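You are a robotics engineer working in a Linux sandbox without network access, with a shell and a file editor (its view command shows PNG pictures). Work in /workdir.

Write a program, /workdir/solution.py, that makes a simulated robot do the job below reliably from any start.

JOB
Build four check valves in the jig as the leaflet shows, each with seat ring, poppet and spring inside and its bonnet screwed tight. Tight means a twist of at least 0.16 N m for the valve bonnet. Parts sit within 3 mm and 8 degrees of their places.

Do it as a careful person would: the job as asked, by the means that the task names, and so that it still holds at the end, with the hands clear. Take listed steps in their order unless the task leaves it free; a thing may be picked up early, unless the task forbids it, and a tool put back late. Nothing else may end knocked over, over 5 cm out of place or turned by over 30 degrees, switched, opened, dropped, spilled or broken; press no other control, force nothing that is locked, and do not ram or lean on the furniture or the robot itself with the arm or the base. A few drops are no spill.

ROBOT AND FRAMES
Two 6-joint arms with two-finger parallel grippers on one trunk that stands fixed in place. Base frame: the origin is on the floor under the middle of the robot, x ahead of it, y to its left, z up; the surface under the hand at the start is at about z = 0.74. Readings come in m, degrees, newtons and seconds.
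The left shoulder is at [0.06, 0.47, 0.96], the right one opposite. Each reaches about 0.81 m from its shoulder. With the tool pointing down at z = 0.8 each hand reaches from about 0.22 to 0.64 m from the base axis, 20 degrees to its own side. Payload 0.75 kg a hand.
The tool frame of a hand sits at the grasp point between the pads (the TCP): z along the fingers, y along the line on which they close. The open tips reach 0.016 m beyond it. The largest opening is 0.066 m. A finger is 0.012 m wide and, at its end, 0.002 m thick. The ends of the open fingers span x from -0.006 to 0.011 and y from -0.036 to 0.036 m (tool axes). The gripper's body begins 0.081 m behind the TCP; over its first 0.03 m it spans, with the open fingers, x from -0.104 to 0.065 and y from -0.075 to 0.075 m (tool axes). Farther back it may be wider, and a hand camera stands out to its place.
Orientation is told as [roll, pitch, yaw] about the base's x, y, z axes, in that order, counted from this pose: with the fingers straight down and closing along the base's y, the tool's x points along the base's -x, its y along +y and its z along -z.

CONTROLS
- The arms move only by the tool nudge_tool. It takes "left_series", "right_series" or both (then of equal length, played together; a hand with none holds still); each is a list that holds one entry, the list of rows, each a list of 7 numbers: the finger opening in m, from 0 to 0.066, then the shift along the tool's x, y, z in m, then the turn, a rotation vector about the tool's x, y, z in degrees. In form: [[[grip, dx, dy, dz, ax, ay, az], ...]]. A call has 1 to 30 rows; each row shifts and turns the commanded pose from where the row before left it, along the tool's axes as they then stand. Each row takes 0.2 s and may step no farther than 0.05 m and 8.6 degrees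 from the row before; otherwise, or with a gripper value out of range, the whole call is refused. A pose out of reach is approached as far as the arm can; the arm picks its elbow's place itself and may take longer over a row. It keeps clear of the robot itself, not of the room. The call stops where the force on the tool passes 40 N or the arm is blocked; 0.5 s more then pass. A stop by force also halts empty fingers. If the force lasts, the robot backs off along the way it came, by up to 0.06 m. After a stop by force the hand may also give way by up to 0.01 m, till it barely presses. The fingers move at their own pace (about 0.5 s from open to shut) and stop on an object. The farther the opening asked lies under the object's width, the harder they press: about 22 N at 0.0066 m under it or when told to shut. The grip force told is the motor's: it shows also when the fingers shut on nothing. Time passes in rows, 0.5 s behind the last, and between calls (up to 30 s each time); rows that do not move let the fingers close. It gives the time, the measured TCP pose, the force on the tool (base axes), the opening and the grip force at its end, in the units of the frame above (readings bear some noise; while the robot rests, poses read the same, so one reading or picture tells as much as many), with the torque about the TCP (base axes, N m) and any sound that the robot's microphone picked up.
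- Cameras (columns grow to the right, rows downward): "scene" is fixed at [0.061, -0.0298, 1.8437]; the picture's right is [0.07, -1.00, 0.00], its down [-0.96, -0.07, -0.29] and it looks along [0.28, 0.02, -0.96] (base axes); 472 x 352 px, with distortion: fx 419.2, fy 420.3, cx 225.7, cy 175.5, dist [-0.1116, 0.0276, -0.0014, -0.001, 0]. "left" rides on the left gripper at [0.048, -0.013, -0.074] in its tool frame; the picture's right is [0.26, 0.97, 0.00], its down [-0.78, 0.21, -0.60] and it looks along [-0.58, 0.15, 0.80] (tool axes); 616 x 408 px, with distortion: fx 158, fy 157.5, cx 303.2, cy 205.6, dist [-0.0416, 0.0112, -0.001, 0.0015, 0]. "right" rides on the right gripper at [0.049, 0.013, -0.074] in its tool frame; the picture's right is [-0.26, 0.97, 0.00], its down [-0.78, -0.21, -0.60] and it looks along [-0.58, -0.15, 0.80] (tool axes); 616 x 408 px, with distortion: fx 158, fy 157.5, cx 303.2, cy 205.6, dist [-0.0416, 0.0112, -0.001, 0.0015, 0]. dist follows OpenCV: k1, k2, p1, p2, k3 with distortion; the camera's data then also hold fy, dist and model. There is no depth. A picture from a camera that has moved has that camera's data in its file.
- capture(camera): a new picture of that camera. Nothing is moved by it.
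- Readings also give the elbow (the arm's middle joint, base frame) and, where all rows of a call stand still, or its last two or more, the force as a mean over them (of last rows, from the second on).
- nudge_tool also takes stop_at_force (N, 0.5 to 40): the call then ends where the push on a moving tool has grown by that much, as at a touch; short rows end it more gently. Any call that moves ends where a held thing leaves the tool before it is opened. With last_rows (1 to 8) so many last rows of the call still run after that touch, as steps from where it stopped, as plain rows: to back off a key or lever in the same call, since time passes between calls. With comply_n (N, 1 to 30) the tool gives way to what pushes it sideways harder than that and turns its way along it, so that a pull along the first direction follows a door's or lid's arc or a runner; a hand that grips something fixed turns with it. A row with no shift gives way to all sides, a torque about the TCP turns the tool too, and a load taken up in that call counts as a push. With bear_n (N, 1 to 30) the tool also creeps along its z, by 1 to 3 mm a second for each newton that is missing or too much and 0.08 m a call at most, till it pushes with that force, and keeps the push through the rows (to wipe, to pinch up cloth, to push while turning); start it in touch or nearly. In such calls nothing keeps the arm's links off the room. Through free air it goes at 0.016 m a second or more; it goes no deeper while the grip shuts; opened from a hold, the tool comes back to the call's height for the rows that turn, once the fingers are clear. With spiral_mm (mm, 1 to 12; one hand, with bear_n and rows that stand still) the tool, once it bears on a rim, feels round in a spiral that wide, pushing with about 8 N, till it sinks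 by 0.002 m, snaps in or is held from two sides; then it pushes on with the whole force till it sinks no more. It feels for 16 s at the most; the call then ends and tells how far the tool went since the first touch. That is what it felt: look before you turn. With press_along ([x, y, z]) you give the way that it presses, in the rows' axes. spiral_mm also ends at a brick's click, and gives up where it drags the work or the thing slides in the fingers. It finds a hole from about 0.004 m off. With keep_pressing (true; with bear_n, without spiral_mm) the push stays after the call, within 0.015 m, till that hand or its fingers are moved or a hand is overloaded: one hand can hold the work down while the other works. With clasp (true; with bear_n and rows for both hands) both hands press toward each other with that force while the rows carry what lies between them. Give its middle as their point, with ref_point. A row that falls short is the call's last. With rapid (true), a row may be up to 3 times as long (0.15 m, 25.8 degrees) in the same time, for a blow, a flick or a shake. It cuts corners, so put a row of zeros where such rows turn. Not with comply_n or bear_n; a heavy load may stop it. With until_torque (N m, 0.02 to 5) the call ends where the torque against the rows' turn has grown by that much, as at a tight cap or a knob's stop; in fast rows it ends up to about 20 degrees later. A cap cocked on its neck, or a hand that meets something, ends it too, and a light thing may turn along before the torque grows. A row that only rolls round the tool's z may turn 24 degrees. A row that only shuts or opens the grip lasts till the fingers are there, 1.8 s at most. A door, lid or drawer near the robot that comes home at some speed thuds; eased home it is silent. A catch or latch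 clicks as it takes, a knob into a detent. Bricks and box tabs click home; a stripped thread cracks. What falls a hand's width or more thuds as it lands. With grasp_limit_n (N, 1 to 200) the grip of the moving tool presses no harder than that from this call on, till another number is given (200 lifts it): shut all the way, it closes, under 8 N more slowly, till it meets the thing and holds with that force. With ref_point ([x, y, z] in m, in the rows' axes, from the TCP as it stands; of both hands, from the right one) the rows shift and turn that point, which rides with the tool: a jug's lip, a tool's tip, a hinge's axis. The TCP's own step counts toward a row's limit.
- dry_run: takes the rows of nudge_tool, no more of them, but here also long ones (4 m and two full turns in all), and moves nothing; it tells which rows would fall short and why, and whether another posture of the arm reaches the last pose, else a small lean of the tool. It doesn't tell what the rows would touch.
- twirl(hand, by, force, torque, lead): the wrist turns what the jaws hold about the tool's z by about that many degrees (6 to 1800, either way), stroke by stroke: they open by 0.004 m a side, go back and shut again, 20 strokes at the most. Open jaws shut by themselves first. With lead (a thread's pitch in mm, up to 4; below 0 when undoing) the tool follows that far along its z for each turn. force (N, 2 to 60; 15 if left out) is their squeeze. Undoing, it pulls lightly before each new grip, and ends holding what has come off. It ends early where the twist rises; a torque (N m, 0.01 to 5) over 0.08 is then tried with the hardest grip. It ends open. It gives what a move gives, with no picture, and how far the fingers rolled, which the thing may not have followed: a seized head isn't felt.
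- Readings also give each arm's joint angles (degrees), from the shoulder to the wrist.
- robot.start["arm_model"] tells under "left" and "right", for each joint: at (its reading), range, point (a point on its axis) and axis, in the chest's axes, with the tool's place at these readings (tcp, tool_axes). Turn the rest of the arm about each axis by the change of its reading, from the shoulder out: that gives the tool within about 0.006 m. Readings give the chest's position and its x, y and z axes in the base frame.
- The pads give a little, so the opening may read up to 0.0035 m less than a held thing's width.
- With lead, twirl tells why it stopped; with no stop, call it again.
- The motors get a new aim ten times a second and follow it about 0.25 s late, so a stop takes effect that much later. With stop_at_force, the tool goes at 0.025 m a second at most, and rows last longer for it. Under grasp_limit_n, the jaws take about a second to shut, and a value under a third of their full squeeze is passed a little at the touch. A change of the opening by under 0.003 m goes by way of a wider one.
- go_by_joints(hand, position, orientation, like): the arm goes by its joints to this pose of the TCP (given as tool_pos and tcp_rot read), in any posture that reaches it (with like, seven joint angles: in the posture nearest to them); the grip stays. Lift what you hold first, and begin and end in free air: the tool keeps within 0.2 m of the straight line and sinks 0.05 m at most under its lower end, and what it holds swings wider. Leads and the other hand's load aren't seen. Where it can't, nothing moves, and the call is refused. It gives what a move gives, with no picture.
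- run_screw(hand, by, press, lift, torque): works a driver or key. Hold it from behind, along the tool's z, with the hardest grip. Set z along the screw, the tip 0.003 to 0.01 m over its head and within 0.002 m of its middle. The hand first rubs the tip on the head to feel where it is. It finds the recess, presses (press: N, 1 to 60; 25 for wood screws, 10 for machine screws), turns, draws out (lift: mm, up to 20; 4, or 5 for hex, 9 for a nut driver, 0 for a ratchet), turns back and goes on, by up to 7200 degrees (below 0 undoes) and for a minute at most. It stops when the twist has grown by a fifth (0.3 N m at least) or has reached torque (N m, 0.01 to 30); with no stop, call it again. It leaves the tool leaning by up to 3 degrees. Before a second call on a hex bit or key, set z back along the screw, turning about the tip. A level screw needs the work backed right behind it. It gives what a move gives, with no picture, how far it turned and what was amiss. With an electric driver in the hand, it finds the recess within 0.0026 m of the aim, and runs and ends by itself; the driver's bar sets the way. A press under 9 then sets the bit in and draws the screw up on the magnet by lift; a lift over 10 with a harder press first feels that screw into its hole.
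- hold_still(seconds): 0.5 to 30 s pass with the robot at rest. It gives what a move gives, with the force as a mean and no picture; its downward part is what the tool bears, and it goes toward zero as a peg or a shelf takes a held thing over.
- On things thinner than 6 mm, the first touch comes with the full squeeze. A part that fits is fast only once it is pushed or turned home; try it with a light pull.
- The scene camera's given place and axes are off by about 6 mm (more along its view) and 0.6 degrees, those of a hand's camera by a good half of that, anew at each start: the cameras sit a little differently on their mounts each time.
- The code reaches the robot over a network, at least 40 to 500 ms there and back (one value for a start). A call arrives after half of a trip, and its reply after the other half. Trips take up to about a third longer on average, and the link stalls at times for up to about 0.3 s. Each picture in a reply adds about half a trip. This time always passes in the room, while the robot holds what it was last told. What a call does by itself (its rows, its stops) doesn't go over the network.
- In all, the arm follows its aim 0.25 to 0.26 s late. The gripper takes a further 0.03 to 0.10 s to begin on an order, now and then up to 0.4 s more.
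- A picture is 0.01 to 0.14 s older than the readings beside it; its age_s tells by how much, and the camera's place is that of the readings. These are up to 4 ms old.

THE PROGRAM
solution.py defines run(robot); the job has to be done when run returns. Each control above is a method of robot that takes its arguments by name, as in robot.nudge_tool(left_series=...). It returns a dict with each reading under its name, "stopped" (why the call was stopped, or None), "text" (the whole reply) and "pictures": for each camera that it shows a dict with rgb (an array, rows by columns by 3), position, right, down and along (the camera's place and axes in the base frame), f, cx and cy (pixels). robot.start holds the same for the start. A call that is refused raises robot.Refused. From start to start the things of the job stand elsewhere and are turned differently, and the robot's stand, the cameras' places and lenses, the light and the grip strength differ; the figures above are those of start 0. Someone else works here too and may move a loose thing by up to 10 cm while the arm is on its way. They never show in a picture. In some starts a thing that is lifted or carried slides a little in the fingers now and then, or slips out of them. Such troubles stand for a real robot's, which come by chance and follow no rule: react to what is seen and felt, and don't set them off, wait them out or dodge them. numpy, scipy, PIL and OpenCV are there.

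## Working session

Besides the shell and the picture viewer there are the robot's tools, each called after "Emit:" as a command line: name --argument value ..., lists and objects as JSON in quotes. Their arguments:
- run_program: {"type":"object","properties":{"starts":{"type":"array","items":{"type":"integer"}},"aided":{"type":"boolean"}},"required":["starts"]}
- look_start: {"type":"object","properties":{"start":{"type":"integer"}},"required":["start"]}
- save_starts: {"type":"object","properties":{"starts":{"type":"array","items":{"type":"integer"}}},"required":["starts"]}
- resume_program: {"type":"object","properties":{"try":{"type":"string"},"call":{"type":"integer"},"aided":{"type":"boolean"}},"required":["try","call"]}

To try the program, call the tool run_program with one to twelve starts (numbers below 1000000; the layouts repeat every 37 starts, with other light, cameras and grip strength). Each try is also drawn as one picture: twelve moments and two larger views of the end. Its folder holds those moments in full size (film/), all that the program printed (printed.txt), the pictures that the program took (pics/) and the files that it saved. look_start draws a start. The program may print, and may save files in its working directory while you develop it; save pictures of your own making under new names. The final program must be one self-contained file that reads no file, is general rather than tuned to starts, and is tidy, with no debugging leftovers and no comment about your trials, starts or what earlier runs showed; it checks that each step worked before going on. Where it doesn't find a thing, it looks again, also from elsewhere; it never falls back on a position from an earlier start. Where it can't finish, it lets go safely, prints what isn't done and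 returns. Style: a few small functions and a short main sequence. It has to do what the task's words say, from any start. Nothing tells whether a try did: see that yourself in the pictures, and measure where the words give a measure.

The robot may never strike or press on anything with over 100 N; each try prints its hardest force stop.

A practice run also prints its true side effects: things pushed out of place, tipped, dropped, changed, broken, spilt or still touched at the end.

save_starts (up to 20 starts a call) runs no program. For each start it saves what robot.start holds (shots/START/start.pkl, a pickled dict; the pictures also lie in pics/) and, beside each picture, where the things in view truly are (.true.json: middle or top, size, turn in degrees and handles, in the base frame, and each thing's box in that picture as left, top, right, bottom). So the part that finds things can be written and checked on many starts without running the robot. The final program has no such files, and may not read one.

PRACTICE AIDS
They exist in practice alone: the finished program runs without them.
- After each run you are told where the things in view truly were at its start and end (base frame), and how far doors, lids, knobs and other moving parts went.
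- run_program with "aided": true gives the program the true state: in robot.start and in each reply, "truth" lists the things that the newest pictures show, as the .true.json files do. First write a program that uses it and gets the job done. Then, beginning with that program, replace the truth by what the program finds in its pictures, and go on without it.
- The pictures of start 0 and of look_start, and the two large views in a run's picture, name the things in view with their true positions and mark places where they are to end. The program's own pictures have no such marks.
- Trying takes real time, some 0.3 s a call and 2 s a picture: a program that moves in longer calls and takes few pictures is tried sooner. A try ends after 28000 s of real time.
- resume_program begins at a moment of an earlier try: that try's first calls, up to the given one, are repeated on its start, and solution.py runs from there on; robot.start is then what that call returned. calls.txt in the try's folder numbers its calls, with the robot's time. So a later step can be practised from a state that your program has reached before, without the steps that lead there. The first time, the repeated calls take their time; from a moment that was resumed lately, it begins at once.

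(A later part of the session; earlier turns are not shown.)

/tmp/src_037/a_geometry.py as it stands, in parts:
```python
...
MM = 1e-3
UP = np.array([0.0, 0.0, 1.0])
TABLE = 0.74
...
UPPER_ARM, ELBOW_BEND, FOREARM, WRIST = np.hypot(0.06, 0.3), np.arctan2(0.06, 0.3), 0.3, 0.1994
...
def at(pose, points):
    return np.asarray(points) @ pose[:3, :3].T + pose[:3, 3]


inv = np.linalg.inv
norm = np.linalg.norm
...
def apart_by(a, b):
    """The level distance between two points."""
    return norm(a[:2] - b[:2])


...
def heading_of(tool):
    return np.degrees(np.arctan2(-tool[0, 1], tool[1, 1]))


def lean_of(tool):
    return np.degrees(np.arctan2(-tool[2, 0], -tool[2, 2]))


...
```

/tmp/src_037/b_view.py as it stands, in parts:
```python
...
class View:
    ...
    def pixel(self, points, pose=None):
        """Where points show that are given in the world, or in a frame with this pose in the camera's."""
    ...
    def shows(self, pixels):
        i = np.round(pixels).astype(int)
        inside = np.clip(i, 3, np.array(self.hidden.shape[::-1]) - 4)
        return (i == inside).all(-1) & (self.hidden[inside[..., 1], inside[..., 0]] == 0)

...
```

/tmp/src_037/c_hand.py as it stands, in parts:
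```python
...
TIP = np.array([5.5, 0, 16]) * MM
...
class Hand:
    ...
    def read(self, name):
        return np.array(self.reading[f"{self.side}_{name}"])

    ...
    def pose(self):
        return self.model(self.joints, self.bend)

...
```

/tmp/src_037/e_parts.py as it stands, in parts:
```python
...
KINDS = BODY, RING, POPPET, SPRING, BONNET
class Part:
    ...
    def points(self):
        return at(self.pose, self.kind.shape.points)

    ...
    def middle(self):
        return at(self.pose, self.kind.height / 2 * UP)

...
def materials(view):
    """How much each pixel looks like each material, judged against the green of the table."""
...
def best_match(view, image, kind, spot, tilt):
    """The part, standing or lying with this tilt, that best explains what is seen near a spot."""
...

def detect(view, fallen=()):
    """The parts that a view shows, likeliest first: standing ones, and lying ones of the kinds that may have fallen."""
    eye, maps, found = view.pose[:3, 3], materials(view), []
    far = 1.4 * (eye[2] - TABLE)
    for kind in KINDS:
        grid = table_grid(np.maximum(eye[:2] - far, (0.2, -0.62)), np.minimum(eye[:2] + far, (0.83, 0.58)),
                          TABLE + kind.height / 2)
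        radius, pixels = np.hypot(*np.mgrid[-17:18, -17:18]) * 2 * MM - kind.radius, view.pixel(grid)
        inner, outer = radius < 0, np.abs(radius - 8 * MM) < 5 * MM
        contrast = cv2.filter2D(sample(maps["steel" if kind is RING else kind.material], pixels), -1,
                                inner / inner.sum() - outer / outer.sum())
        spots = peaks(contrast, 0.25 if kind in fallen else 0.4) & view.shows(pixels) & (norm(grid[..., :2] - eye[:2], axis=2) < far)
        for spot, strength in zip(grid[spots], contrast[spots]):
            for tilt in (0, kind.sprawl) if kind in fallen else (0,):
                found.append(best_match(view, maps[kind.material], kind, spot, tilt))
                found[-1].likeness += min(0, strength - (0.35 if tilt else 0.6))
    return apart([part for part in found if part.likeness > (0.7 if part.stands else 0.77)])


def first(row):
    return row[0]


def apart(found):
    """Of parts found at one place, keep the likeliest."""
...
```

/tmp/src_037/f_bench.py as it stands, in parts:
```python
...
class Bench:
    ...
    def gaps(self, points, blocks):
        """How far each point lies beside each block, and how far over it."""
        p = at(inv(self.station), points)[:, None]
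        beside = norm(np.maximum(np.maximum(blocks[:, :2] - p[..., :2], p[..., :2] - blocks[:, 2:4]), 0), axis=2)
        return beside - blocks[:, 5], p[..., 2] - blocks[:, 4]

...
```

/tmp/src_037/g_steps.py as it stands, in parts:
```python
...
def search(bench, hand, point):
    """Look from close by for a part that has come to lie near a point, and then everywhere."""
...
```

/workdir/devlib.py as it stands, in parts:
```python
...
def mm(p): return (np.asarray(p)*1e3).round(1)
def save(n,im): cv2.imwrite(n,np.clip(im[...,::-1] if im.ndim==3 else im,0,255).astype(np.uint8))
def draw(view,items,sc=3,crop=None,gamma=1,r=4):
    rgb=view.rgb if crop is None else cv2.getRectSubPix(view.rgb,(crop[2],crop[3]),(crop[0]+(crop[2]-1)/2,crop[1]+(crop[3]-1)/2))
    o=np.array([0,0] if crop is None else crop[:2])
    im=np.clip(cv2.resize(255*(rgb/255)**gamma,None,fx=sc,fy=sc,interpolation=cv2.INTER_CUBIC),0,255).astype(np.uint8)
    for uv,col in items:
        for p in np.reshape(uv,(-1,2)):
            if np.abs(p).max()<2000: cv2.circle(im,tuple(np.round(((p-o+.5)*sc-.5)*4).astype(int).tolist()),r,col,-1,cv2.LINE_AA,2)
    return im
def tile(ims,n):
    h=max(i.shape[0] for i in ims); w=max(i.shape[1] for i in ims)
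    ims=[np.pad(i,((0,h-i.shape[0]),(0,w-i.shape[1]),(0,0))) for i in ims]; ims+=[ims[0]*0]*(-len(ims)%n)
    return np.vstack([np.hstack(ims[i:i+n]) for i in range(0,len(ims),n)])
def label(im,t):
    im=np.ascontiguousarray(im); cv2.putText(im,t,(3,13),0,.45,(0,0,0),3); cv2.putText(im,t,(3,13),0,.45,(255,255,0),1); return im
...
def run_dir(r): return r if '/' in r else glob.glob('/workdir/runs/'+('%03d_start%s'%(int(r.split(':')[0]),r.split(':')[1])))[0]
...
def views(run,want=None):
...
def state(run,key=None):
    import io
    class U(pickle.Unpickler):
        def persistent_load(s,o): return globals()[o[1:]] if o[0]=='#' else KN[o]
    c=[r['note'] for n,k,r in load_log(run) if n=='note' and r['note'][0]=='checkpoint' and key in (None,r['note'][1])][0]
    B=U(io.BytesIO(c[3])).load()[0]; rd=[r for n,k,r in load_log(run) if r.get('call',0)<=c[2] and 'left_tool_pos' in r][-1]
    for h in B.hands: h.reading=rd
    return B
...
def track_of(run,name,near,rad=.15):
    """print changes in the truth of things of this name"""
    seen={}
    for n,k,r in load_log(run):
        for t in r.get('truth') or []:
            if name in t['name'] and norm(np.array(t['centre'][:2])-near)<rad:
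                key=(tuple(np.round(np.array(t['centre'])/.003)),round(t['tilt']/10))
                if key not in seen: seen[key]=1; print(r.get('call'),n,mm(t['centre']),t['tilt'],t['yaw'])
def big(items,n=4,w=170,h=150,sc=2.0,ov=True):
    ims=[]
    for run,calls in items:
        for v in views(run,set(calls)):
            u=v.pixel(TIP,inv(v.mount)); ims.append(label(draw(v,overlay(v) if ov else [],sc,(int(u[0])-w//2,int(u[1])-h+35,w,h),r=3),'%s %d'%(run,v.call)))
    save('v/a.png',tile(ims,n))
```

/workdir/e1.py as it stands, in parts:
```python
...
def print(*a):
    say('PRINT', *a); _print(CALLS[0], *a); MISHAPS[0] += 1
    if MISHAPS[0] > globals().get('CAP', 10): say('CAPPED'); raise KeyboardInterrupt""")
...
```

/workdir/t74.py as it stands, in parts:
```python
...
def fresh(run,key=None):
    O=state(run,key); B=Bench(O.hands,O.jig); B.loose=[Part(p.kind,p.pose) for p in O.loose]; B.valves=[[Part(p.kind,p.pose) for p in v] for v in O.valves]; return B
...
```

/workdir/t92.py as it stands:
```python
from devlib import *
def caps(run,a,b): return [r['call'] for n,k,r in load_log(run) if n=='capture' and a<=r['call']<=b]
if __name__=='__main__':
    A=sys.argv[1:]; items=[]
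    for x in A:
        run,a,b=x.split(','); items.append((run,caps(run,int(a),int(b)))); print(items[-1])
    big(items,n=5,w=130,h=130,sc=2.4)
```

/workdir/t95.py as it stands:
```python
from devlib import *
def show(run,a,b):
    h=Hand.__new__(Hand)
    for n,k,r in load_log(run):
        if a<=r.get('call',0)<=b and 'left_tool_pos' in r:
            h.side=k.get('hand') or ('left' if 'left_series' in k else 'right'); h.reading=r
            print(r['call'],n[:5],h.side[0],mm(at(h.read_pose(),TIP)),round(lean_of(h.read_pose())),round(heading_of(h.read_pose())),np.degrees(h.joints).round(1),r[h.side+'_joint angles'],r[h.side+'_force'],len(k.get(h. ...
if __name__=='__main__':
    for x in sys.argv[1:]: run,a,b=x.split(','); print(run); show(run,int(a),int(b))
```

```bash
cd /workdir && cat > t97.py <<'E'
from devlib import *
import re,collections
D=pickle.load(open('runs/038_start1/dry.pkl','rb')); lim=[]; free=[]; C=collections.Counter()
for s,p,t in D:
    m=re.search(r'\(row (\d+): (.*?);',t)
    if not m: free.append((s,p[-1])); continue
    C[m[2]]+=1
    if int(m[1])>1 and 'body' in m[2]: lim.append((s,p[int(m[1])-2]))
print(C,len(lim),len(free))
if __name__=='__main__':
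  for s,p in sorted(lim,key=lambda r:at(r[1],TIP)[1]*(1 if r[0]=='left' else -1))[::3]:
    g=np.array([1,1 if s=='left' else -1,1]); G=at(p,GRIPPER_POINTS); k=G[:,0].argmin()
    print(s[0],mm(at(p,TIP)*g).round(),round(lean_of(p)),round(heading_of(p)*g[1]),'wrist',mm(at(p,-WRIST*UP)*g).round(),'cam',mm(at(p,[.072,0,-.09])*g).round(),'inmost',mm(G[k]*g).round(),mm(GRIPPER_POINTS[k]).round())
E
python t97.py
```

```text
Counter({"the arm would meet the robot's body": 134, 'the arm would meet the other arm': 31, 'joint 6 at its end (1 is at the shoulder)': 1}) 133 224
r [ 245. -198.  745.] 38 -97 wrist [261. -70. 917.] cam [260. -81. 787.] inmost [ 175. -153.  840.] [-25.  75. -81.]
r [ 250. -163.  745.] 31 -92 wrist [253. -57. 932.] cam [253. -51. 802.] inmost [ 176. -137.  844.] [-25.  75. -81.]
l [ 220. -128.  790.] 19 -38 wrist [170. -89. 996.] cam [144. -69. 869.] inmost [122. -96. 985.] [  35.  -35. -200.]
r [ 250. -111.  760.] 38 -88 wrist [247.  17. 933.] cam [247.   6. 803.] inmost [172. -18. 852.] [  25.   75. -115.]
l [220. -66. 760.] 4 17 wrist [213. -69. 975.] cam [150. -88. 862.] inmost [143. -66. 867.] [ 72.  23. -95.]
l [260. -25. 790.] 40 17 wrist [130. -65. 958.] cam [146. -60. 828.] inmost [ 94. -40. 935.] [  35.   35. -200.]
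r [220.  -7. 745.] 47 -116 wrist [288. 131. 896.] cam [274. 103. 769.] inmost [175.  71. 834.] [-25.  75. -81.]
r [240.   5. 745.] 32 -104 wrist [266. 110. 931.] cam [266. 114. 800.] inmost [173.  47. 844.] [-25.  75. -81.]
l [240.  17. 760.] 0 -73 wrist [241.  13. 975.] cam [221.  81. 866.] inmost [162.  15. 891.] [  25.  -75. -115.]
l [275.  22. 745.] 35 15 wrist [159.  -8. 924.] cam [163.  -7. 793.] inmost [122.  18. 904.] [  35.   35. -200.]
r [315.  41. 745.] 48 13 wrist [163.   6. 894.] cam [195.  13. 767.] inmost [132.  35. 868.] [  35.  -35. -200.]
r [220.  51. 760.] 47 -112 wrist [277. 193. 911.] cam [266. 165. 784.] inmost [169. 125. 849.] [-25.  75. -81.]
r [275.  75. 760.] 36 8 wrist [153.  58. 937.] cam [160.  59. 806.] inmost [120.  88. 917.] [  35.  -35. -200.]
l [235.  83. 760.] 7 -135 wrist [250.  98. 974.] cam [291. 140. 857.] inmost [150.  27. 879.] [-108.  -21.  -90.]
l [245.  96. 760.] 17 0 wrist [187.  96. 967.] cam [150.  96. 842.] inmost [149. 119. 846.] [ 72.  23. -95.]
r [280. 137. 760.] 41 7 wrist [145. 120. 927.] cam [161. 122. 797.] inmost [114. 151. 904.] [  35.  -35. -200.]
r [225. 142. 790.] 20 -113 wrist [252. 205. 994.] cam [264. 233. 867.] inmost [158. 176. 892.] [-25.  75. -81.]
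r [220. 148. 745.] 29 -124 wrist [276. 232. 935.] cam [281. 240. 805.] inmost [169. 207. 844.] [-25.  75. -81.]
r [220. 157. 760.] 7 20 wrist [202. 150. 975.] cam [147. 130. 858.] inmost [138. 151. 862.] [ 72. -23. -95.]
l [225. 160. 790.] 23 -99 wrist [237. 237. 991.] cam [240. 261. 862.] inmost [152. 180. 891.] [-25. -75. -81.]
l [235. 173. 790.] 22 -64 wrist [202. 240. 992.] cam [190. 264. 864.] inmost [138. 200. 905.] [  25.  -75. -115.]
l [240. 190. 745.] 12 -104 wrist [250. 228. 957.] cam [261. 275. 835.] inmost [165. 199. 846.] [-25. -75. -81.]
l [230. 207. 790.] 9 -56 wrist [ 215.  230. 1004.] cam [184. 275. 885.] inmost [146. 197. 916.] [  25.  -75. -115.]
l [235. 214. 790.] 27 -85 wrist [228. 307. 984.] cam [226. 321. 854.] inmost [154. 285. 898.] [  25.  -75. -115.]
l [245. 216. 745.] 11 -35 wrist [217. 236. 958.] cam [176. 265. 837.] inmost [162. 247. 842.] [ 72. -23. -95.]
l [255. 224. 745.] 18 -35 wrist [205. 259. 952.] cam [176. 279. 826.] inmost [158. 249. 942.] [  35.  -35. -200.]
l [285. 226. 790.] 40 -2 wrist [150. 230. 958.] cam [166. 230. 828.] inmost [122. 196. 936.] [  35.  -35. -200.]
l [240. 241. 760.] 5 -127 wrist [248. 252. 975.] cam [286. 301. 860.] inmost [160. 171. 876.] [-108.  -21.  -90.]
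l [240. 258. 760.] 4 -70 wrist [237. 267. 975.] cam [215. 328. 861.] inmost [160. 260. 889.] [  25.  -75. -115.]
r [275. 277. 760.] 41 48 wrist [184. 176. 927.] cam [195. 188. 797.] inmost [140. 179. 905.] [  35.  -35. -200.]
r [240. 284. 760.] 16 -79 wrist [230. 335. 969.] cam [223. 374. 844.] inmost [156. 323. 881.] [  25.   75. -115.]
r [245. 290. 760.] 16 -67 wrist [223. 342. 968.] cam [209. 377. 843.] inmost [154. 313. 880.] [  25.   75. -115.]
l [230. 322. 760.] 6 29 wrist [215. 314. 975.] cam [162. 285. 859.] inmost [151. 305. 864.] [ 72.  23. -95.]
l [230. 335. 790.] 8 -95 wrist [ 232.  359. 1004.] cam [237. 415. 886.] inmost [154. 325. 890.] [-25. -75. -81.]
l [230. 345. 790.] 14 -71 wrist [ 215.  389. 1000.] cam [201. 430. 877.] inmost [143. 369. 912.] [  25.  -75. -115.]
r [235. 367. 745.] 17 -114 wrist [258. 418. 953.] cam [274. 453. 828.] inmost [166. 396. 847.] [-25.  75. -81.]
r [235. 373. 790.] 23 24 wrist [163. 340. 990.] cam [142. 331. 862.] inmost [119. 359. 977.] [  35.  -35. -200.]
r [235. 381. 760.] 11 -80 wrist [228. 418. 972.] cam [220. 466. 851.] inmost [153. 412. 884.] [  25.   75. -115.]
r [230. 386. 840.] 47 42 wrist [116. 282. 991.] cam [139. 303. 863.] inmost [ 74. 292. 965.] [  35.  -35. -200.]
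l [240. 400. 745.] 3 44 wrist [235. 396. 960.] cam [188. 350. 847.] inmost [169. 436. 875.] [  25.   75. -115.]
l [245. 410. 760.] 18 -86 wrist [241. 469. 967.] cam [239. 505. 841.] inmost [166. 463. 879.] [  25.  -75. -115.]
l [240. 414. 790.] 10 -89 wrist [ 240.  447. 1003.] cam [239. 498. 883.] inmost [164. 455. 916.] [  25.  -75. -115.]
r [220. 422. 760.] 4 23 wrist [210. 418. 975.] cam [152. 393. 861.] inmost [142. 414. 866.] [ 72. -23. -95.]
r [250. 444. 745.] 18 23 wrist [194. 421. 952.] cam [162. 407. 826.] inmost [150. 440. 942.] [  35.  -35. -200.]
r [230. 448. 760.] 8 14 wrist [205. 442. 974.] cam [151. 429. 855.] inmost [145. 451. 860.] [ 72. -23. -95.]
```

```bash
cd /workdir && cat > t98.py <<'E'
from t97 import *
P=np.array([p for s,p in lim]); F=np.array([p for s,p in free])
def marg(T,pts,slope,zlo):
    W=np.einsum('nij,kj->nki',T[:,:3,:3],pts)+T[:,None,:3,3]; return (W[...,0]+slope*np.maximum(W[...,2]-zlo,0)).min(1)
R=[]
for slope in (0,.1,.2,.3,.4,.5,.7):
  for zlo in (.8,.85,.88):
    for rail in (75,85,95):
      for cam in (60,72,85):
       for wr in (0,15,25,35):
        pts=np.array([(x,y,-85) for x in(-25,25) for y in(-rail,rail)]+[(cam,y,-90) for y in(-23,23)]+[(-108,y,-90) for y in(-21,21)]+[(x,y,-200) for x in(-wr,wr) for y in(-wr,wr)])*MM
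        m=marg(P,pts,slope,zlo); R.append((m.max()-m.mean(),m.std(),m.max(),slope,zlo,rail,cam,wr,np.mean(marg(F,pts,slope,zlo)<m.max())))
for r in sorted(R)[:6]: print(np.round(r,4))
for slope in (0,.2,.3,.4,.5):
    m=marg(P,GRIPPER_POINTS,slope,.0)-slope*.85; print(slope,mm([m.max(),m.mean(),m.min(),m.std()]))
E
python t98.py
```

```text
Counter({"the arm would meet the robot's body": 134, 'the arm would meet the other arm': 31, 'joint 6 at its end (1 is at the shoulder)': 1}) 133 224
[ 0.0134  0.0095  0.1834  0.2     0.8    75.     60.      0.      0.7455]
[ 0.0135  0.0097  0.1762  0.3     0.85   75.     60.      0.      0.6161]
[ 0.014   0.0094  0.1745  0.2     0.8    85.     72.     15.      0.7277]
[ 0.014   0.0096  0.1762  0.3     0.85   75.     60.     15.      0.6161]
[ 0.0141  0.0097  0.1834  0.2     0.8    75.     60.     15.      0.7455]
[ 0.0145  0.0097  0.1677  0.3     0.85   85.     72.     15.      0.6205]
0 [175.7 148.1  74.2  18.6]
0.2 [172.2 153.2  97.3  13.9]
0.3 [174.  154.2 106.1  12.8]
0.4 [177.2 154.4 105.7  12.8]
0.5 [180.9 154.  105.2  13.8]
```

```bash
cd /workdir && p(){ awk -v a=$2 -v b=$3 '$1>=a && $1<=b' runs/037_start$1/log.txt | cut -c1-${4:-200}; }; python t95.py 37:32,1078,1082 | cut -c1-200;  p 32 1078 1081 | head -8; echo; grep -E "survey|searched|STEP| pick" runs/037_start30/log.txt | cut -c1-330 | awk 'NR<12 || /fit poppet 3/{f=NR} NR<=f+4' | head -24; echo;  grep -E "survey|searched" runs/037_start35/log.txt | cut -c1-420 | sed -n '1p;2p;$p'; p 35 985 995
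```

```text
37:32
1078 nudge l [477.4  20.4 795.3] 5 -52 [-47.9  66.5  26.2   2.3  81.9   3.6] [47.9, 66.7, 0.0, 25.9, -2.2, 82.0, -3.7] [5.9, -5.9, 0.2] 4 None
1079 nudge l [476.8  21.3 792.6] 5 -52 [-47.8  66.5  26.8   2.   81.6   3.7] [47.8, 66.6, 0.0, 26.7, -1.9, 81.6, -3.8] [12.8, -14.7, -1.7] 3 None
1080 nudge l [476.4  21.3 859.5] 6 -51 [-47.8  66.9  13.2   1.9  93.9   3.5] [47.8, 67.0, 0.0, 13.0, -1.9, 94.0, -3.6] [3.9, -4.3, -6.1] 11 None
1082 nudge l [476.   21.1 869.4] 6 -51 [-47.9  65.7  13.6   1.8  94.1   3.5] [47.9, 66.0, 0.0, 13.1, -1.8, 94.4, -3.5] [-0.5, 0.9, -2.7] 3 None
1081    placed bonnet 2 False 0.40
1081 PRINT trying again: the way is out of the left arm's reach
1081 searched [0, 0, 0, 0, 0] [('bon', 586, 35, 0.86, np.False_), ('bon', 356, 125, 0.87, np.True_)]
1081  pick bonnet left (15, -50) [355.5 124.6 742. ] yaw 40.0 tilt 0.0 0.87
1081 PRINT trying again: the way is out of the left arm's reach
1081 searched [0, 0, 0, 0, 0] [('bon', 586, 35, 0.86, np.False_), ('bon', 356, 125, 0.87, np.True_)]
1081  pick bonnet left (15, -70) [354.9 369.6 742. ] yaw 20.0 tilt 0.0 0.91
1081 PRINT trying again: the way is out of the left arm's reach

32 STEP survey t=57
114 survey [('sea', 401, -205), ('sea', 556, -260), ('sea', 508, -270), ('sea', 435, 106), ('bod', 519, 256), ('bod', 414, -49), ('pop', 355, -91), ('pop', 426, 8), ('spr', 410, -340), ('bod', 390, 343), ('spr', 341, -375), ('spr', 647, -288), ('bon', 455, 330), ('pop', 718, -224), ('bon', 374, 90), ('bon', 380, 162), ('bon', 39
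114 STEP clear_behind_jig t=208
114 STEP fit body 1 t=208
114  pick body left (25, -20) [719.9 399.4 742. ] yaw 40.0 tilt 0.0 0.87
149 STEP fit body 0 t=269
149  pick body right (15, 35) [413.7 -48.9 742. ] yaw 10.0 tilt 0.0 0.97
187 STEP fit body 2 t=329
187  pick body left (15, -20) [518.8 255.8 742. ] yaw 0.0 tilt 0.0 0.97
221 STEP fit body 3 t=381
221  pick body left (10, -10) [389.7 342.6 742. ] yaw 50.0 tilt 0.0 0.96
252 STEP fit seat ring 1 t=425
252  pick seat ring right (30, 35) [ 556.3 -259.7  742. ] yaw 0.0 tilt 0.0 1.11
288 STEP fit seat ring 0 t=482
288  pick seat ring right (15, 40) [ 401.2 -205.2  742. ] yaw 0.0 tilt 0.0 1.12
558 STEP fit poppet 3 t=898
652 survey [('spr', 647, -288), ('spr', 342, -378), ('bon', 457, 329), ('spr', 412, -340), ('bon', 380, 163), ('bon', 375, 87), ('bon', 401, 408), ('spr', 562, -141)] [0, 0, 0, 4, 4] trays [(-48.0, -258.5, 0.0), (-48.0, 254.5, 0.0)]
736 survey [('spr', 341, -376), ('bon', 459, 328), ('spr', 647, -287), ('spr', 410, -341), ('bon', 374, 90), ('bon', 380, 162), ('bon', 399, 409), ('spr', 562, -140)] [0, 0, 0, 4, 4] trays [(-48.0, -258.5, 0.0), (-48.0, 254.5, 0.0)]
820 survey [('spr', 341, -377), ('spr', 647, -288), ('bon', 456, 330), ('spr', 412, -341), ('bon', 374, 90), ('bon', 380, 163), ('bon', 399, 409), ('spr', 563, -144)] [0, 0, 0, 4, 4] trays [(-48.0, -258.5, 0.0), (-48.0, 254.5, 0.0)]
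904 survey [('spr', 341, -376), ('spr', 646, -288), ('bon', 459, 329), ('spr', 410, -339), ('bon', 380, 162), ('bon', 374, 91), ('bon', 401, 408), ('spr', 562, -141)] [0, 0, 0, 4, 4] trays [(-48.0, -258.5, 0.0), (-48.0, 254.5, 0.0)]

32 STEP survey t=60
114 survey [('sea', 410, -408), ('sea', 676, -363), ('pop', 430, -242), ('pop', 372, -193), ('pop', 559, -412), ('pop', 380, -119), ('sea', 570, -260), ('bod', 438, -119), ('spr', 743, -388), ('bon', 608, 21), ('bod', 392, 21), ('bod', 322, 1), ('bon', 369, 105), ('bod', 451, 40), ('spr', 516, -482), ('bon', 731, 255), ('sea', 600, -144), ('bon', 573, 318), ('spr', 678, -406)] [4, 4, 4, 3, 4] trays [(-50.0, -256.5, 0
1504 survey [('bon', 369, 105), ('bon', 732, 256), ('bon', 574, 317), ('bon', 353, -162)] [0, 0, 0, 0, 4] trays [(-50.0, -256.5, 0.0), (-50.0, 254.5, 0.0)]
991 survey [('bon', 353, -162), ('bon', 367, 104), ('bon', 733, 256), ('bon', 573, 317), ('spr', 348, 79)] [0, 0, 0, 1, 4] trays [(-50.0, -256.5, 0.0), (-50.0, 254.5, 0.0)]
991  pick spring right (15, 65) [348.2  78.8 742. ] yaw 0.0 tilt 0.0 0.72
995 PRINT trying again: the spring is no longer where it was
```

```bash
cd /workdir && cat > t99.py <<'E'
from devlib import *
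def near(run,a,b,kind,spot,n=10):
    ims=[]
    for v in views(run,set(range(a,b))):
        p=np.r_[spot,TABLE+kind.height/2]; u=v.pixel(p); d=norm(p[:2]-v.pose[:2,3])
        if d<.3 and 0<u[0]<616 and 0<u[1]<400:
            part=best_match(v,materials(v)[kind.material],kind,p,0); f=[q for q in detect(v) if apart_by(q.middle,p)<.025]
            im=draw(v,[(v.pixel(part.points[::12]),(255,0,0))],3,(int(u[0])-30,int(u[1])-30,60,60),r=2)
            m=cv2.getRectSubPix(np.float32(materials(v)[kind.material]),(60,60),(int(u[0])-.5,int(u[1])-.5))
            ims.append(label(np.vstack([im,np.dstack([cv2.resize(np.uint8(np.clip(m,0,1)*255),None,fx=3,fy=3)]*3)]),'%d %.2f d%.2f %s %s'%(v.call,part.likeness,d,int(v.shows(u[None])[0]),[(q.kind.name[:3],round(q.likeness,2)) for q in f][:1] or '')))
    return ims[:n]
if __name__=='__main__':
    save('v/a.png',tile(near('37:30',32,115,POPPET,[.591,.107],9)+near('37:35',32,115,SPRING,[.421,-.531],9),9))
E
python t99.py
```

```text
(no output)
```

View /workdir/v/a.png

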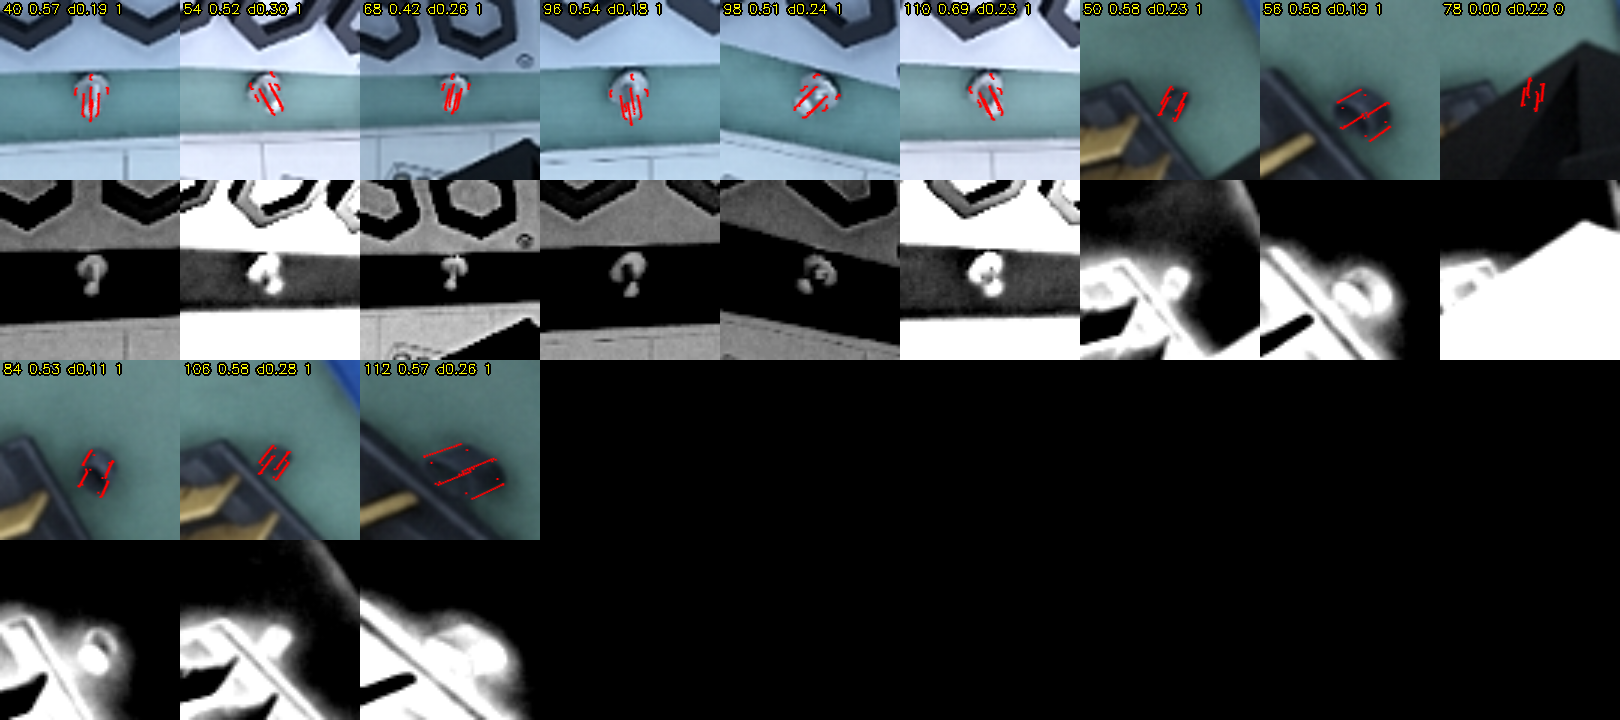

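```bash
cd /workdir && cat > t100.py <<'E'
from devlib import *
import devlib
from t74 import fresh
from multiprocessing import Pool
src=open('src/e_parts.py').read(); i=src.index('def detect('); j=src.index('def first(')
exec(src[i:j].replace('0.25 if kind in fallen else 0.4','0.2').replace("found[-1].likeness += min(0, strength - (0.35 if tilt else 0.6))","found[-1].strength=strength").replace("return apart([part for part in found if part.likeness > (0.7 if part.stands else 0.77)])","return [p for p in found if p.likeness>.4]"))
def one(run):
    B=fresh(run); c0=[int(l.split()[0]) for l in open(run_dir(run)+'/log.txt') if 'STEP' in l][:2]; found=[]; t=time.time()
    V=list(views(run,set(range(c0[0],c0[1]+1))))
    for v in V: found+=[(v.call,p.kind.name,p.middle,p.likeness,p.strength,apart_by(p.middle,v.pose[:3,3])) for p in detect(v) if B.gaps(p.middle[None],FIXTURES)[0].min()>2*MM]
    known=[(p.kind.name,p.middle) for p in state(run,'clear_behind_jig').loose]
    return run,found,known,B.station,len(V),(time.time()-t)/len(V)
if __name__=='__main__':
    with Pool(2) as P: R=P.map(one,['37:%d'%s for s in range(25,37)])
    pickle.dump(R,open('/tmp/cand.pkl','wb'))
E
python t100.py; cat > t101.py <<'E'
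from devlib import *
for run,found,known,st,nv,t in pickle.load(open('/tmp/cand.pkl','rb')):
    out=[]
    for k in KINDS:
        F=[f for f in found if f[1]==k.name and all(apart_by(f[2],m)>.022 for _,m in known)]; C=[]
        for f in F: C.append((sum(g[3]-.4 for g in F if apart_by(g[2],f[2])<.008),f))
        K=[]
        for s,f in sorted(C,key=lambda c:-c[0]):
            if all(apart_by(f[2],g[2])>.02 for _,g in K): K.append((s,f))
        out.append('%s(%d) '%(k.name[:3],len(K))+' '.join('%.2f@%d,%d'%(s,*mm(at(inv(st),f[2]))[:2]) for s,f in K[:2]))
    print(run,nv,'%.1f'%t,' | '.join(out))
E
python t101.py
```

```text
37:25 10 0.5 bod(2) 0.20@-140,416 0.08@-244,-564 | sea(13) 0.21@-144,146 0.19@206,231 | pop(5) 0.06@-169,311 0.05@-162,78 | spr(59) 0.50@-47,170 0.40@69,168 | bon(1) 0.06@-245,-572
37:26 10 0.5 bod(7) 0.20@-127,411 0.17@-249,-102 | sea(18) 0.30@131,-266 0.17@-119,155 | pop(9) 0.27@129,-269 0.11@-241,211 | spr(65) 0.40@145,-281 0.34@-145,24 | bon(7) 0.15@-249,-104 0.13@-251,-246
37:27 10 0.5 bod(3) 0.14@-246,-525 0.13@-139,423 | sea(21) 0.30@355,563 0.19@-120,396 | pop(11) 0.43@-152,406 0.36@354,564 | spr(64) 0.53@69,170 0.51@58,42 | bon(3) 0.09@-247,-390 0.07@-248,-536
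37:28 10 0.5 bod(2) 0.20@-143,421 0.07@-243,-522 | sea(5) 0.19@204,221 0.09@258,-240 | pop(1) 0.11@-236,-365 | spr(64) 0.37@50,162 0.37@-120,-100 | bon(2) 0.05@-244,-534 0.00@-132,402
37:29 30 0.5 bod(9) 0.23@-143,418 0.21@-147,397 | sea(31) 0.23@346,563 0.20@3,137 | pop(16) 0.26@-238,-135 0.25@345,563 | spr(99) 1.50@-64,108 0.86@-179,63 | bon(8) 0.15@-251,-4 0.15@-249,-280
37:30 30 0.4 bod(10) 0.21@-259,140 0.12@-258,-496 | sea(38) 0.41@77,73 0.37@-119,133 | pop(34) 0.78@70,66 0.16@-3,238 | spr(78) 0.97@68,173 0.91@65,334 | bon(13) 0.19@-257,137 0.18@-252,-257
37:31 10 0.5 bod(7) 0.18@-248,-106 0.14@-248,-248 | sea(24) 0.14@136,-217 0.11@-103,170 | pop(11) 0.16@-241,219 0.13@-104,174 | spr(59) 0.41@-178,320 0.34@141,-232 | bon(5) 0.14@-250,-107 0.14@-251,-249
37:32 10 0.5 bod(2) 0.08@-245,-523 0.02@-23,538 | sea(16) 0.27@38,-149 0.17@208,220 | pop(7) 0.86@34,-148 0.12@-239,-131 | spr(70) 0.57@-61,36 0.53@-61,-13 | bon(3) 0.07@-245,-392 0.07@-246,-534
37:33 10 0.5 bod(7) 0.19@-143,419 0.18@-249,-68 | sea(25) 0.27@131,-229 0.16@-244,425 | pop(14) 0.19@128,-225 0.17@-240,264 | spr(62) 0.46@99,-84 0.44@139,-242 | bon(6) 0.16@-251,-69 0.13@-249,-210
37:34 30 0.4 bod(15) 0.30@-154,404 0.20@-257,-240 | sea(47) 0.51@135,218 0.31@-88,169 | pop(29) 0.35@-182,340 0.33@130,221 | spr(99) 1.20@-194,358 0.73@-122,122 | bon(14) 0.32@-262,31 0.20@-250,-300
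37:35 30 0.4 bod(18) 0.19@-250,4 0.18@-147,401 | sea(27) 0.15@-161,597 0.14@-134,219 | pop(19) 0.26@-244,279 0.21@-242,112 | spr(107) 1.08@-180,323 1.00@65,170 | bon(15) 0.18@-260,61 0.16@-251,2
37:36 10 0.3 bod(7) 0.17@-248,-101 0.17@-143,411 | sea(35) 0.25@113,-216 0.19@112,184 | pop(12) 0.25@112,-220 0.13@110,186 | spr(53) 0.32@122,-232 0.31@94,428 | bon(7) 0.13@-250,-101 0.12@-250,-244
```

```bash
cd /workdir && p(){ awk -v a=$2 -v b=$3 '$1>=a && $1<=b' runs/037_start$1/log.txt | grep -vE "centre|sink|survey" | cut -c1-${4:-175}; }; p 31 160 300 | head -48; python - <<'E'
from devlib import *
track_of('37:31','body',[.45,.03],.12)
E
```

```text
162    loose [396.5 -35.2 740.6] yaw 10.8 tilt 0.0 0.67 T[ 7.5 -3.8] z[-12.  28.] tilt 0 yaw 72.0
164    loose [396.3 -34.8 739.7] yaw 10.8 tilt 0.0 0.78 T[ 7.7 -4.2] z[-12.  28.] tilt 0 yaw 72.0
168    loose [396.1 -34.8 740.1] yaw 11.2 tilt 0.0 0.76 T[ 7.9 -4.2] z[-12.  28.] tilt 0 yaw 72.0
172    closed in [0.  0.3 0.1]
173    shut 29.3 [396.1 -34.2 761. ]
174    load [ 0.5 -0.1 -0.2] change [ 0.   0.  -0.1] [0.2 0.  0.3] 0.81 w 29.3 T[ 8.1 -4.3] z[-12.  28.] tilt 0 yaw 72.0
174    gripped 29.3 27.0 [ 0.5 -0.1 -0.2]
174  insert 0 25
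177    load [ 0.5 -0.  -0.2] change [ 0.  -0.   0.1] [-0.  -0.2  0.1] 0.83 w 29.3 T[ 6.9 -4.7] z[23. 63.] tilt 0 yaw 30.0
177    target [0. 0.] 0.83 jig 0.77 off [0.9 0.5 0.5] AT [ 0.   1.2 23.8]
179    load [ 0.5 -0.  -0.2] change [ 0.   0.1 -0. ] [0.2 0.  0. ] 0.84 w 29.3 T[ 6.6 -4.2] z[13. 54.] tilt 1 yaw 30.0
179    target [0. 0.] 0.84 jig 0.74 off [0.9 0.4 0.4] AT [-0.9 -1.4 13.9]
186      lower [1.  0.8 0. ] [7.4 6.7 6.7]
187    load [ 0.4 -0.1 -0.2] change [ 0.2 -0.  -0. ] [-0.2 -0.3  0. ] 0.69 w 29.3 T[ 6.4 -3.8] z[ 0. 40.] tilt 0 yaw 30.0
187    target [0. 0.] 0.69 jig 0.64 off [0.9 0.2 0.4] AT [ 0.6  0.3 -0. ]
187    FELT body [ 0.3 -0.6 -0. ] shift [-0.6 -0.3] tips 20.9 [7.4 6.7 6.7]
191    placed body 0 [-0.1  0.2 -0.4] yaw 58.8 tilt 0.0 0.55
191    CONFIRM body 0 [-0.1  0.2 -0.4] yaw 58.8 tilt 0.0 0.55 T[ 6.8 -4.5] z[ 0. 40.] tilt 0 yaw 30.0
191 STEP fit body 2 t=313
191  pick body left (10, -45) [419.4  11.6 742. ] yaw -24.8 tilt 0.0 1.00
198 PRINT trying again: the body is no longer where it was
211 searched [0, 0, 0, 0, 0] [('sea', 355, 114, 1, np.True_), ('bod', 417, 3, 0.78, np.False_)]
211  pick body right (35, 85) [419.1  22.5 758.9] yaw 85.0 tilt 94.0 0.78
218 PRINT trying again: the body is no longer where it was
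260 searched [0, 0, 0, 0, 0] [('bon', 426, 26, 0.83, np.True_), ('bod', 423, 1, 0.79, np.False_)]
260  pick body right (45, 105) [416.3  20.  758.9] yaw 110.0 tilt 94.0 0.79
264 PRINT trying again: the body is no longer where it was
None start [404. -39. 760.] 0 72.0
106 nudge_tool [470.  39. 817.] 0 43.0
107 nudge_tool [423.  11. 820.] 1 35.0
110 nudge_tool [426.  11. 781.] 4 36.0
111 nudge_tool [426.  10. 781.] 6 36.0
116 nudge_tool [425.   1. 765.] 41 20.0
135 nudge_tool [505.  66. 818.] 0 -82.0
136 nudge_tool [522.   9. 817.] 1 -90.0
137 nudge_tool [521.   9. 795.] 1 -90.0
139 nudge_tool [524.   9. 787.] 1 -90.0
141 nudge_tool [523.   9. 782.] 1 -90.0
145 nudge_tool [524.   8. 783.] 0 -90.0
146 nudge_tool [524.   9. 779.] 0 -90.0
147 nudge_tool [524.   9. 778.] 0 -90.0
149 nudge_tool [524.   9. 775.] 0 -90.0
151 nudge_tool [524.   8. 772.] 0 -90.0
175 nudge_tool [525. -55. 815.] 0 31.0
176 nudge_tool [524. -55. 795.] 0 30.0
178 nudge_tool [523. -57. 786.] 1 30.0
180 nudge_tool [522. -55. 785.] 0 30.0
181 nudge_tool [523. -56. 784.] 0 30.0
182 nudge_tool [525. -56. 783.] 0 30.0
183 nudge_tool [524. -56. 778.] 0 30.0
184 nudge_tool [524. -56. 775.] 0 30.0
185 nudge_tool [524. -55. 773.] 0 30.0
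186 nudge_tool [524. -55. 772.] 0 30.0
189 nudge_tool [524. -56. 772.] 0 30.0
390 nudge_tool [517. 128. 817.] 0 155.0
391 nudge_tool [522.  74. 818.] 1 150.0
392 nudge_tool [523.  74. 797.] 0 150.0
394 nudge_tool [521.  77. 784.] 1 150.0
396 nudge_tool [524.  74. 788.] 1 150.0
397 nudge_tool [523.  76. 784.] 1 150.0
400 nudge_tool [524.  74. 781.] 3 149.0
401 nudge_tool [525.  72. 780.] 5 146.0
408 nudge_tool [523.  77. 788.] 4 146.0
410 nudge_tool [523.  77. 785.] 3 149.0
416 nudge_tool [523.  76. 785.] 3 149.0
418 nudge_tool [524.  76. 782.] 3 148.0
429 nudge_tool [524.  73. 773.] 2 148.0
432 nudge_tool [524.  72. 772.] 0 148.0
```

```bash
cd /workdir && p(){ awk -v a=$2 -v b=$3 '$1>=a && $1<=b' runs/037_start$1/log.txt | grep -vE "centre|sink" | cut -c1-${4:-175}; }; p 31 58 135 400 | grep -E "survey| pick|set_down|put|load|lower|gripped" ; grep -E "jig" runs/037_start31/log.txt | head -2 | cut -c1-100; python - <<'E'
from devlib import *
from t92 import caps
B=state('37:31'); print(mm(B.jig[:3,3]),[h.bend for h in B.hands])
big([('37:31',caps('37:31',104,118)+caps('37:31',191,199))],n=5,w=170,h=170,sc=1.8)
E
```

```text
58 survey [('sea', 420, 104), ('sea', 603, -51), ('sea', 520, -325), ('sea', 319, -140), ('pop', 402, -83), ('pop', 303, -199), ('bod', 589, 127), ('pop', 599, -92), ('bod', 396, -37), ('bod', 324, 425), ('bon', 525, 348), ('spr', 322, -333), ('bod', 390, 426), ('spr', 481, -278), ('bon', 392, 172), ('bon', 478, 433), ('pop', 523, -201), ('bon', 364, 40), ('spr', 438, -370), ('spr', 481, -141)] [4
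58  pick seat ring right (30, 50) [603.1 -51.3 742. ] yaw 0.0 tilt 0.0 1.06
74    load [-1.7 -0.3 -1. ] change [0.7 0.6 0.2] [-0.1  0.  -0. ] 0.72 w 19.2 T[ 7.2 -4.9] z[-12.  -4.] tilt 0 yaw 168.0
74    gripped 19.2 26.6 [-1.7 -0.3 -1. ]
74  set_down [353.  112.  745.7] lean 30 heading 20
78    load [-1.7 -0.2 -0.9] change [0.  0.1 0. ] [ 0.2 -0.3 -0. ] 0.77 w 19.2 T[ 8.1 -3.9] z[47. 56.] tilt 1 yaw 133.0
86      lower [1.3 1.5 6.2] [-3.4 -9.8  7.5]
89    put [355.3 113.6 742. ] yaw -35.5 tilt 0.0
89  pick body left (15, -15) [588.6 126.8 742. ] yaw 10.0 tilt 0.0 0.98
105    load [-1.3  0.1 -0.5] change [ 0.3 -0.2  0.1] [-0.5  0.2  0.1] 0.73 w 29.5 T[ 6.3 -3.4] z[-12.  28.] tilt 0 yaw 65.0
105    gripped 29.5 27.0 [-1.3  0.1 -0.5]
105  set_down [417.  16. 761.] lean 15 heading -55
109    load [-1.3  0.1 -0.7] change [-0.1 -0.   0.2] [-0.1 -0.  -0.1] 0.76 w 29.5 T[ 6.5 -3.4] z[48. 88.] tilt 0 yaw 35.0
114      lower [ 1.7 -3.  25.2] [ 3.9 -7.   8.4]
117    put [419.4  11.6 742. ] yaw -24.8 tilt 0.0
117  pick body left (20, 25) [390.2 425.5 742. ] yaw 30.0 tilt 0.0 0.95
133    load [ 0.9  0.1 -0.7] change [-0.   0.   0.1] [-0.5  0.2 -0.1] 0.67 w 29.5 T[ 8.4 -4.3] z[-12.  28.] tilt 0 yaw -31.0
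133    gripped 29.5 26.5 [ 0.9  0.1 -0.7]
58 STEP clear_behind_jig t=102
138    target [0. 0.] 0.71 jig 0.93 off [-0.3  0.6  0.2] AT [-2.1  0.7 23.2]
[517.   44.5 752. ] [array([-0.0011, -0.0031,  0.0039,  0.0266,  0.044 , -0.0309, -0.0002, -0.    ,  0.0001]), array([-0.016 ,  0.0004,  0.0022,  0.0544,  0.0336,  0.0308,  0.0002,  0.    ,  0.0016])]
```

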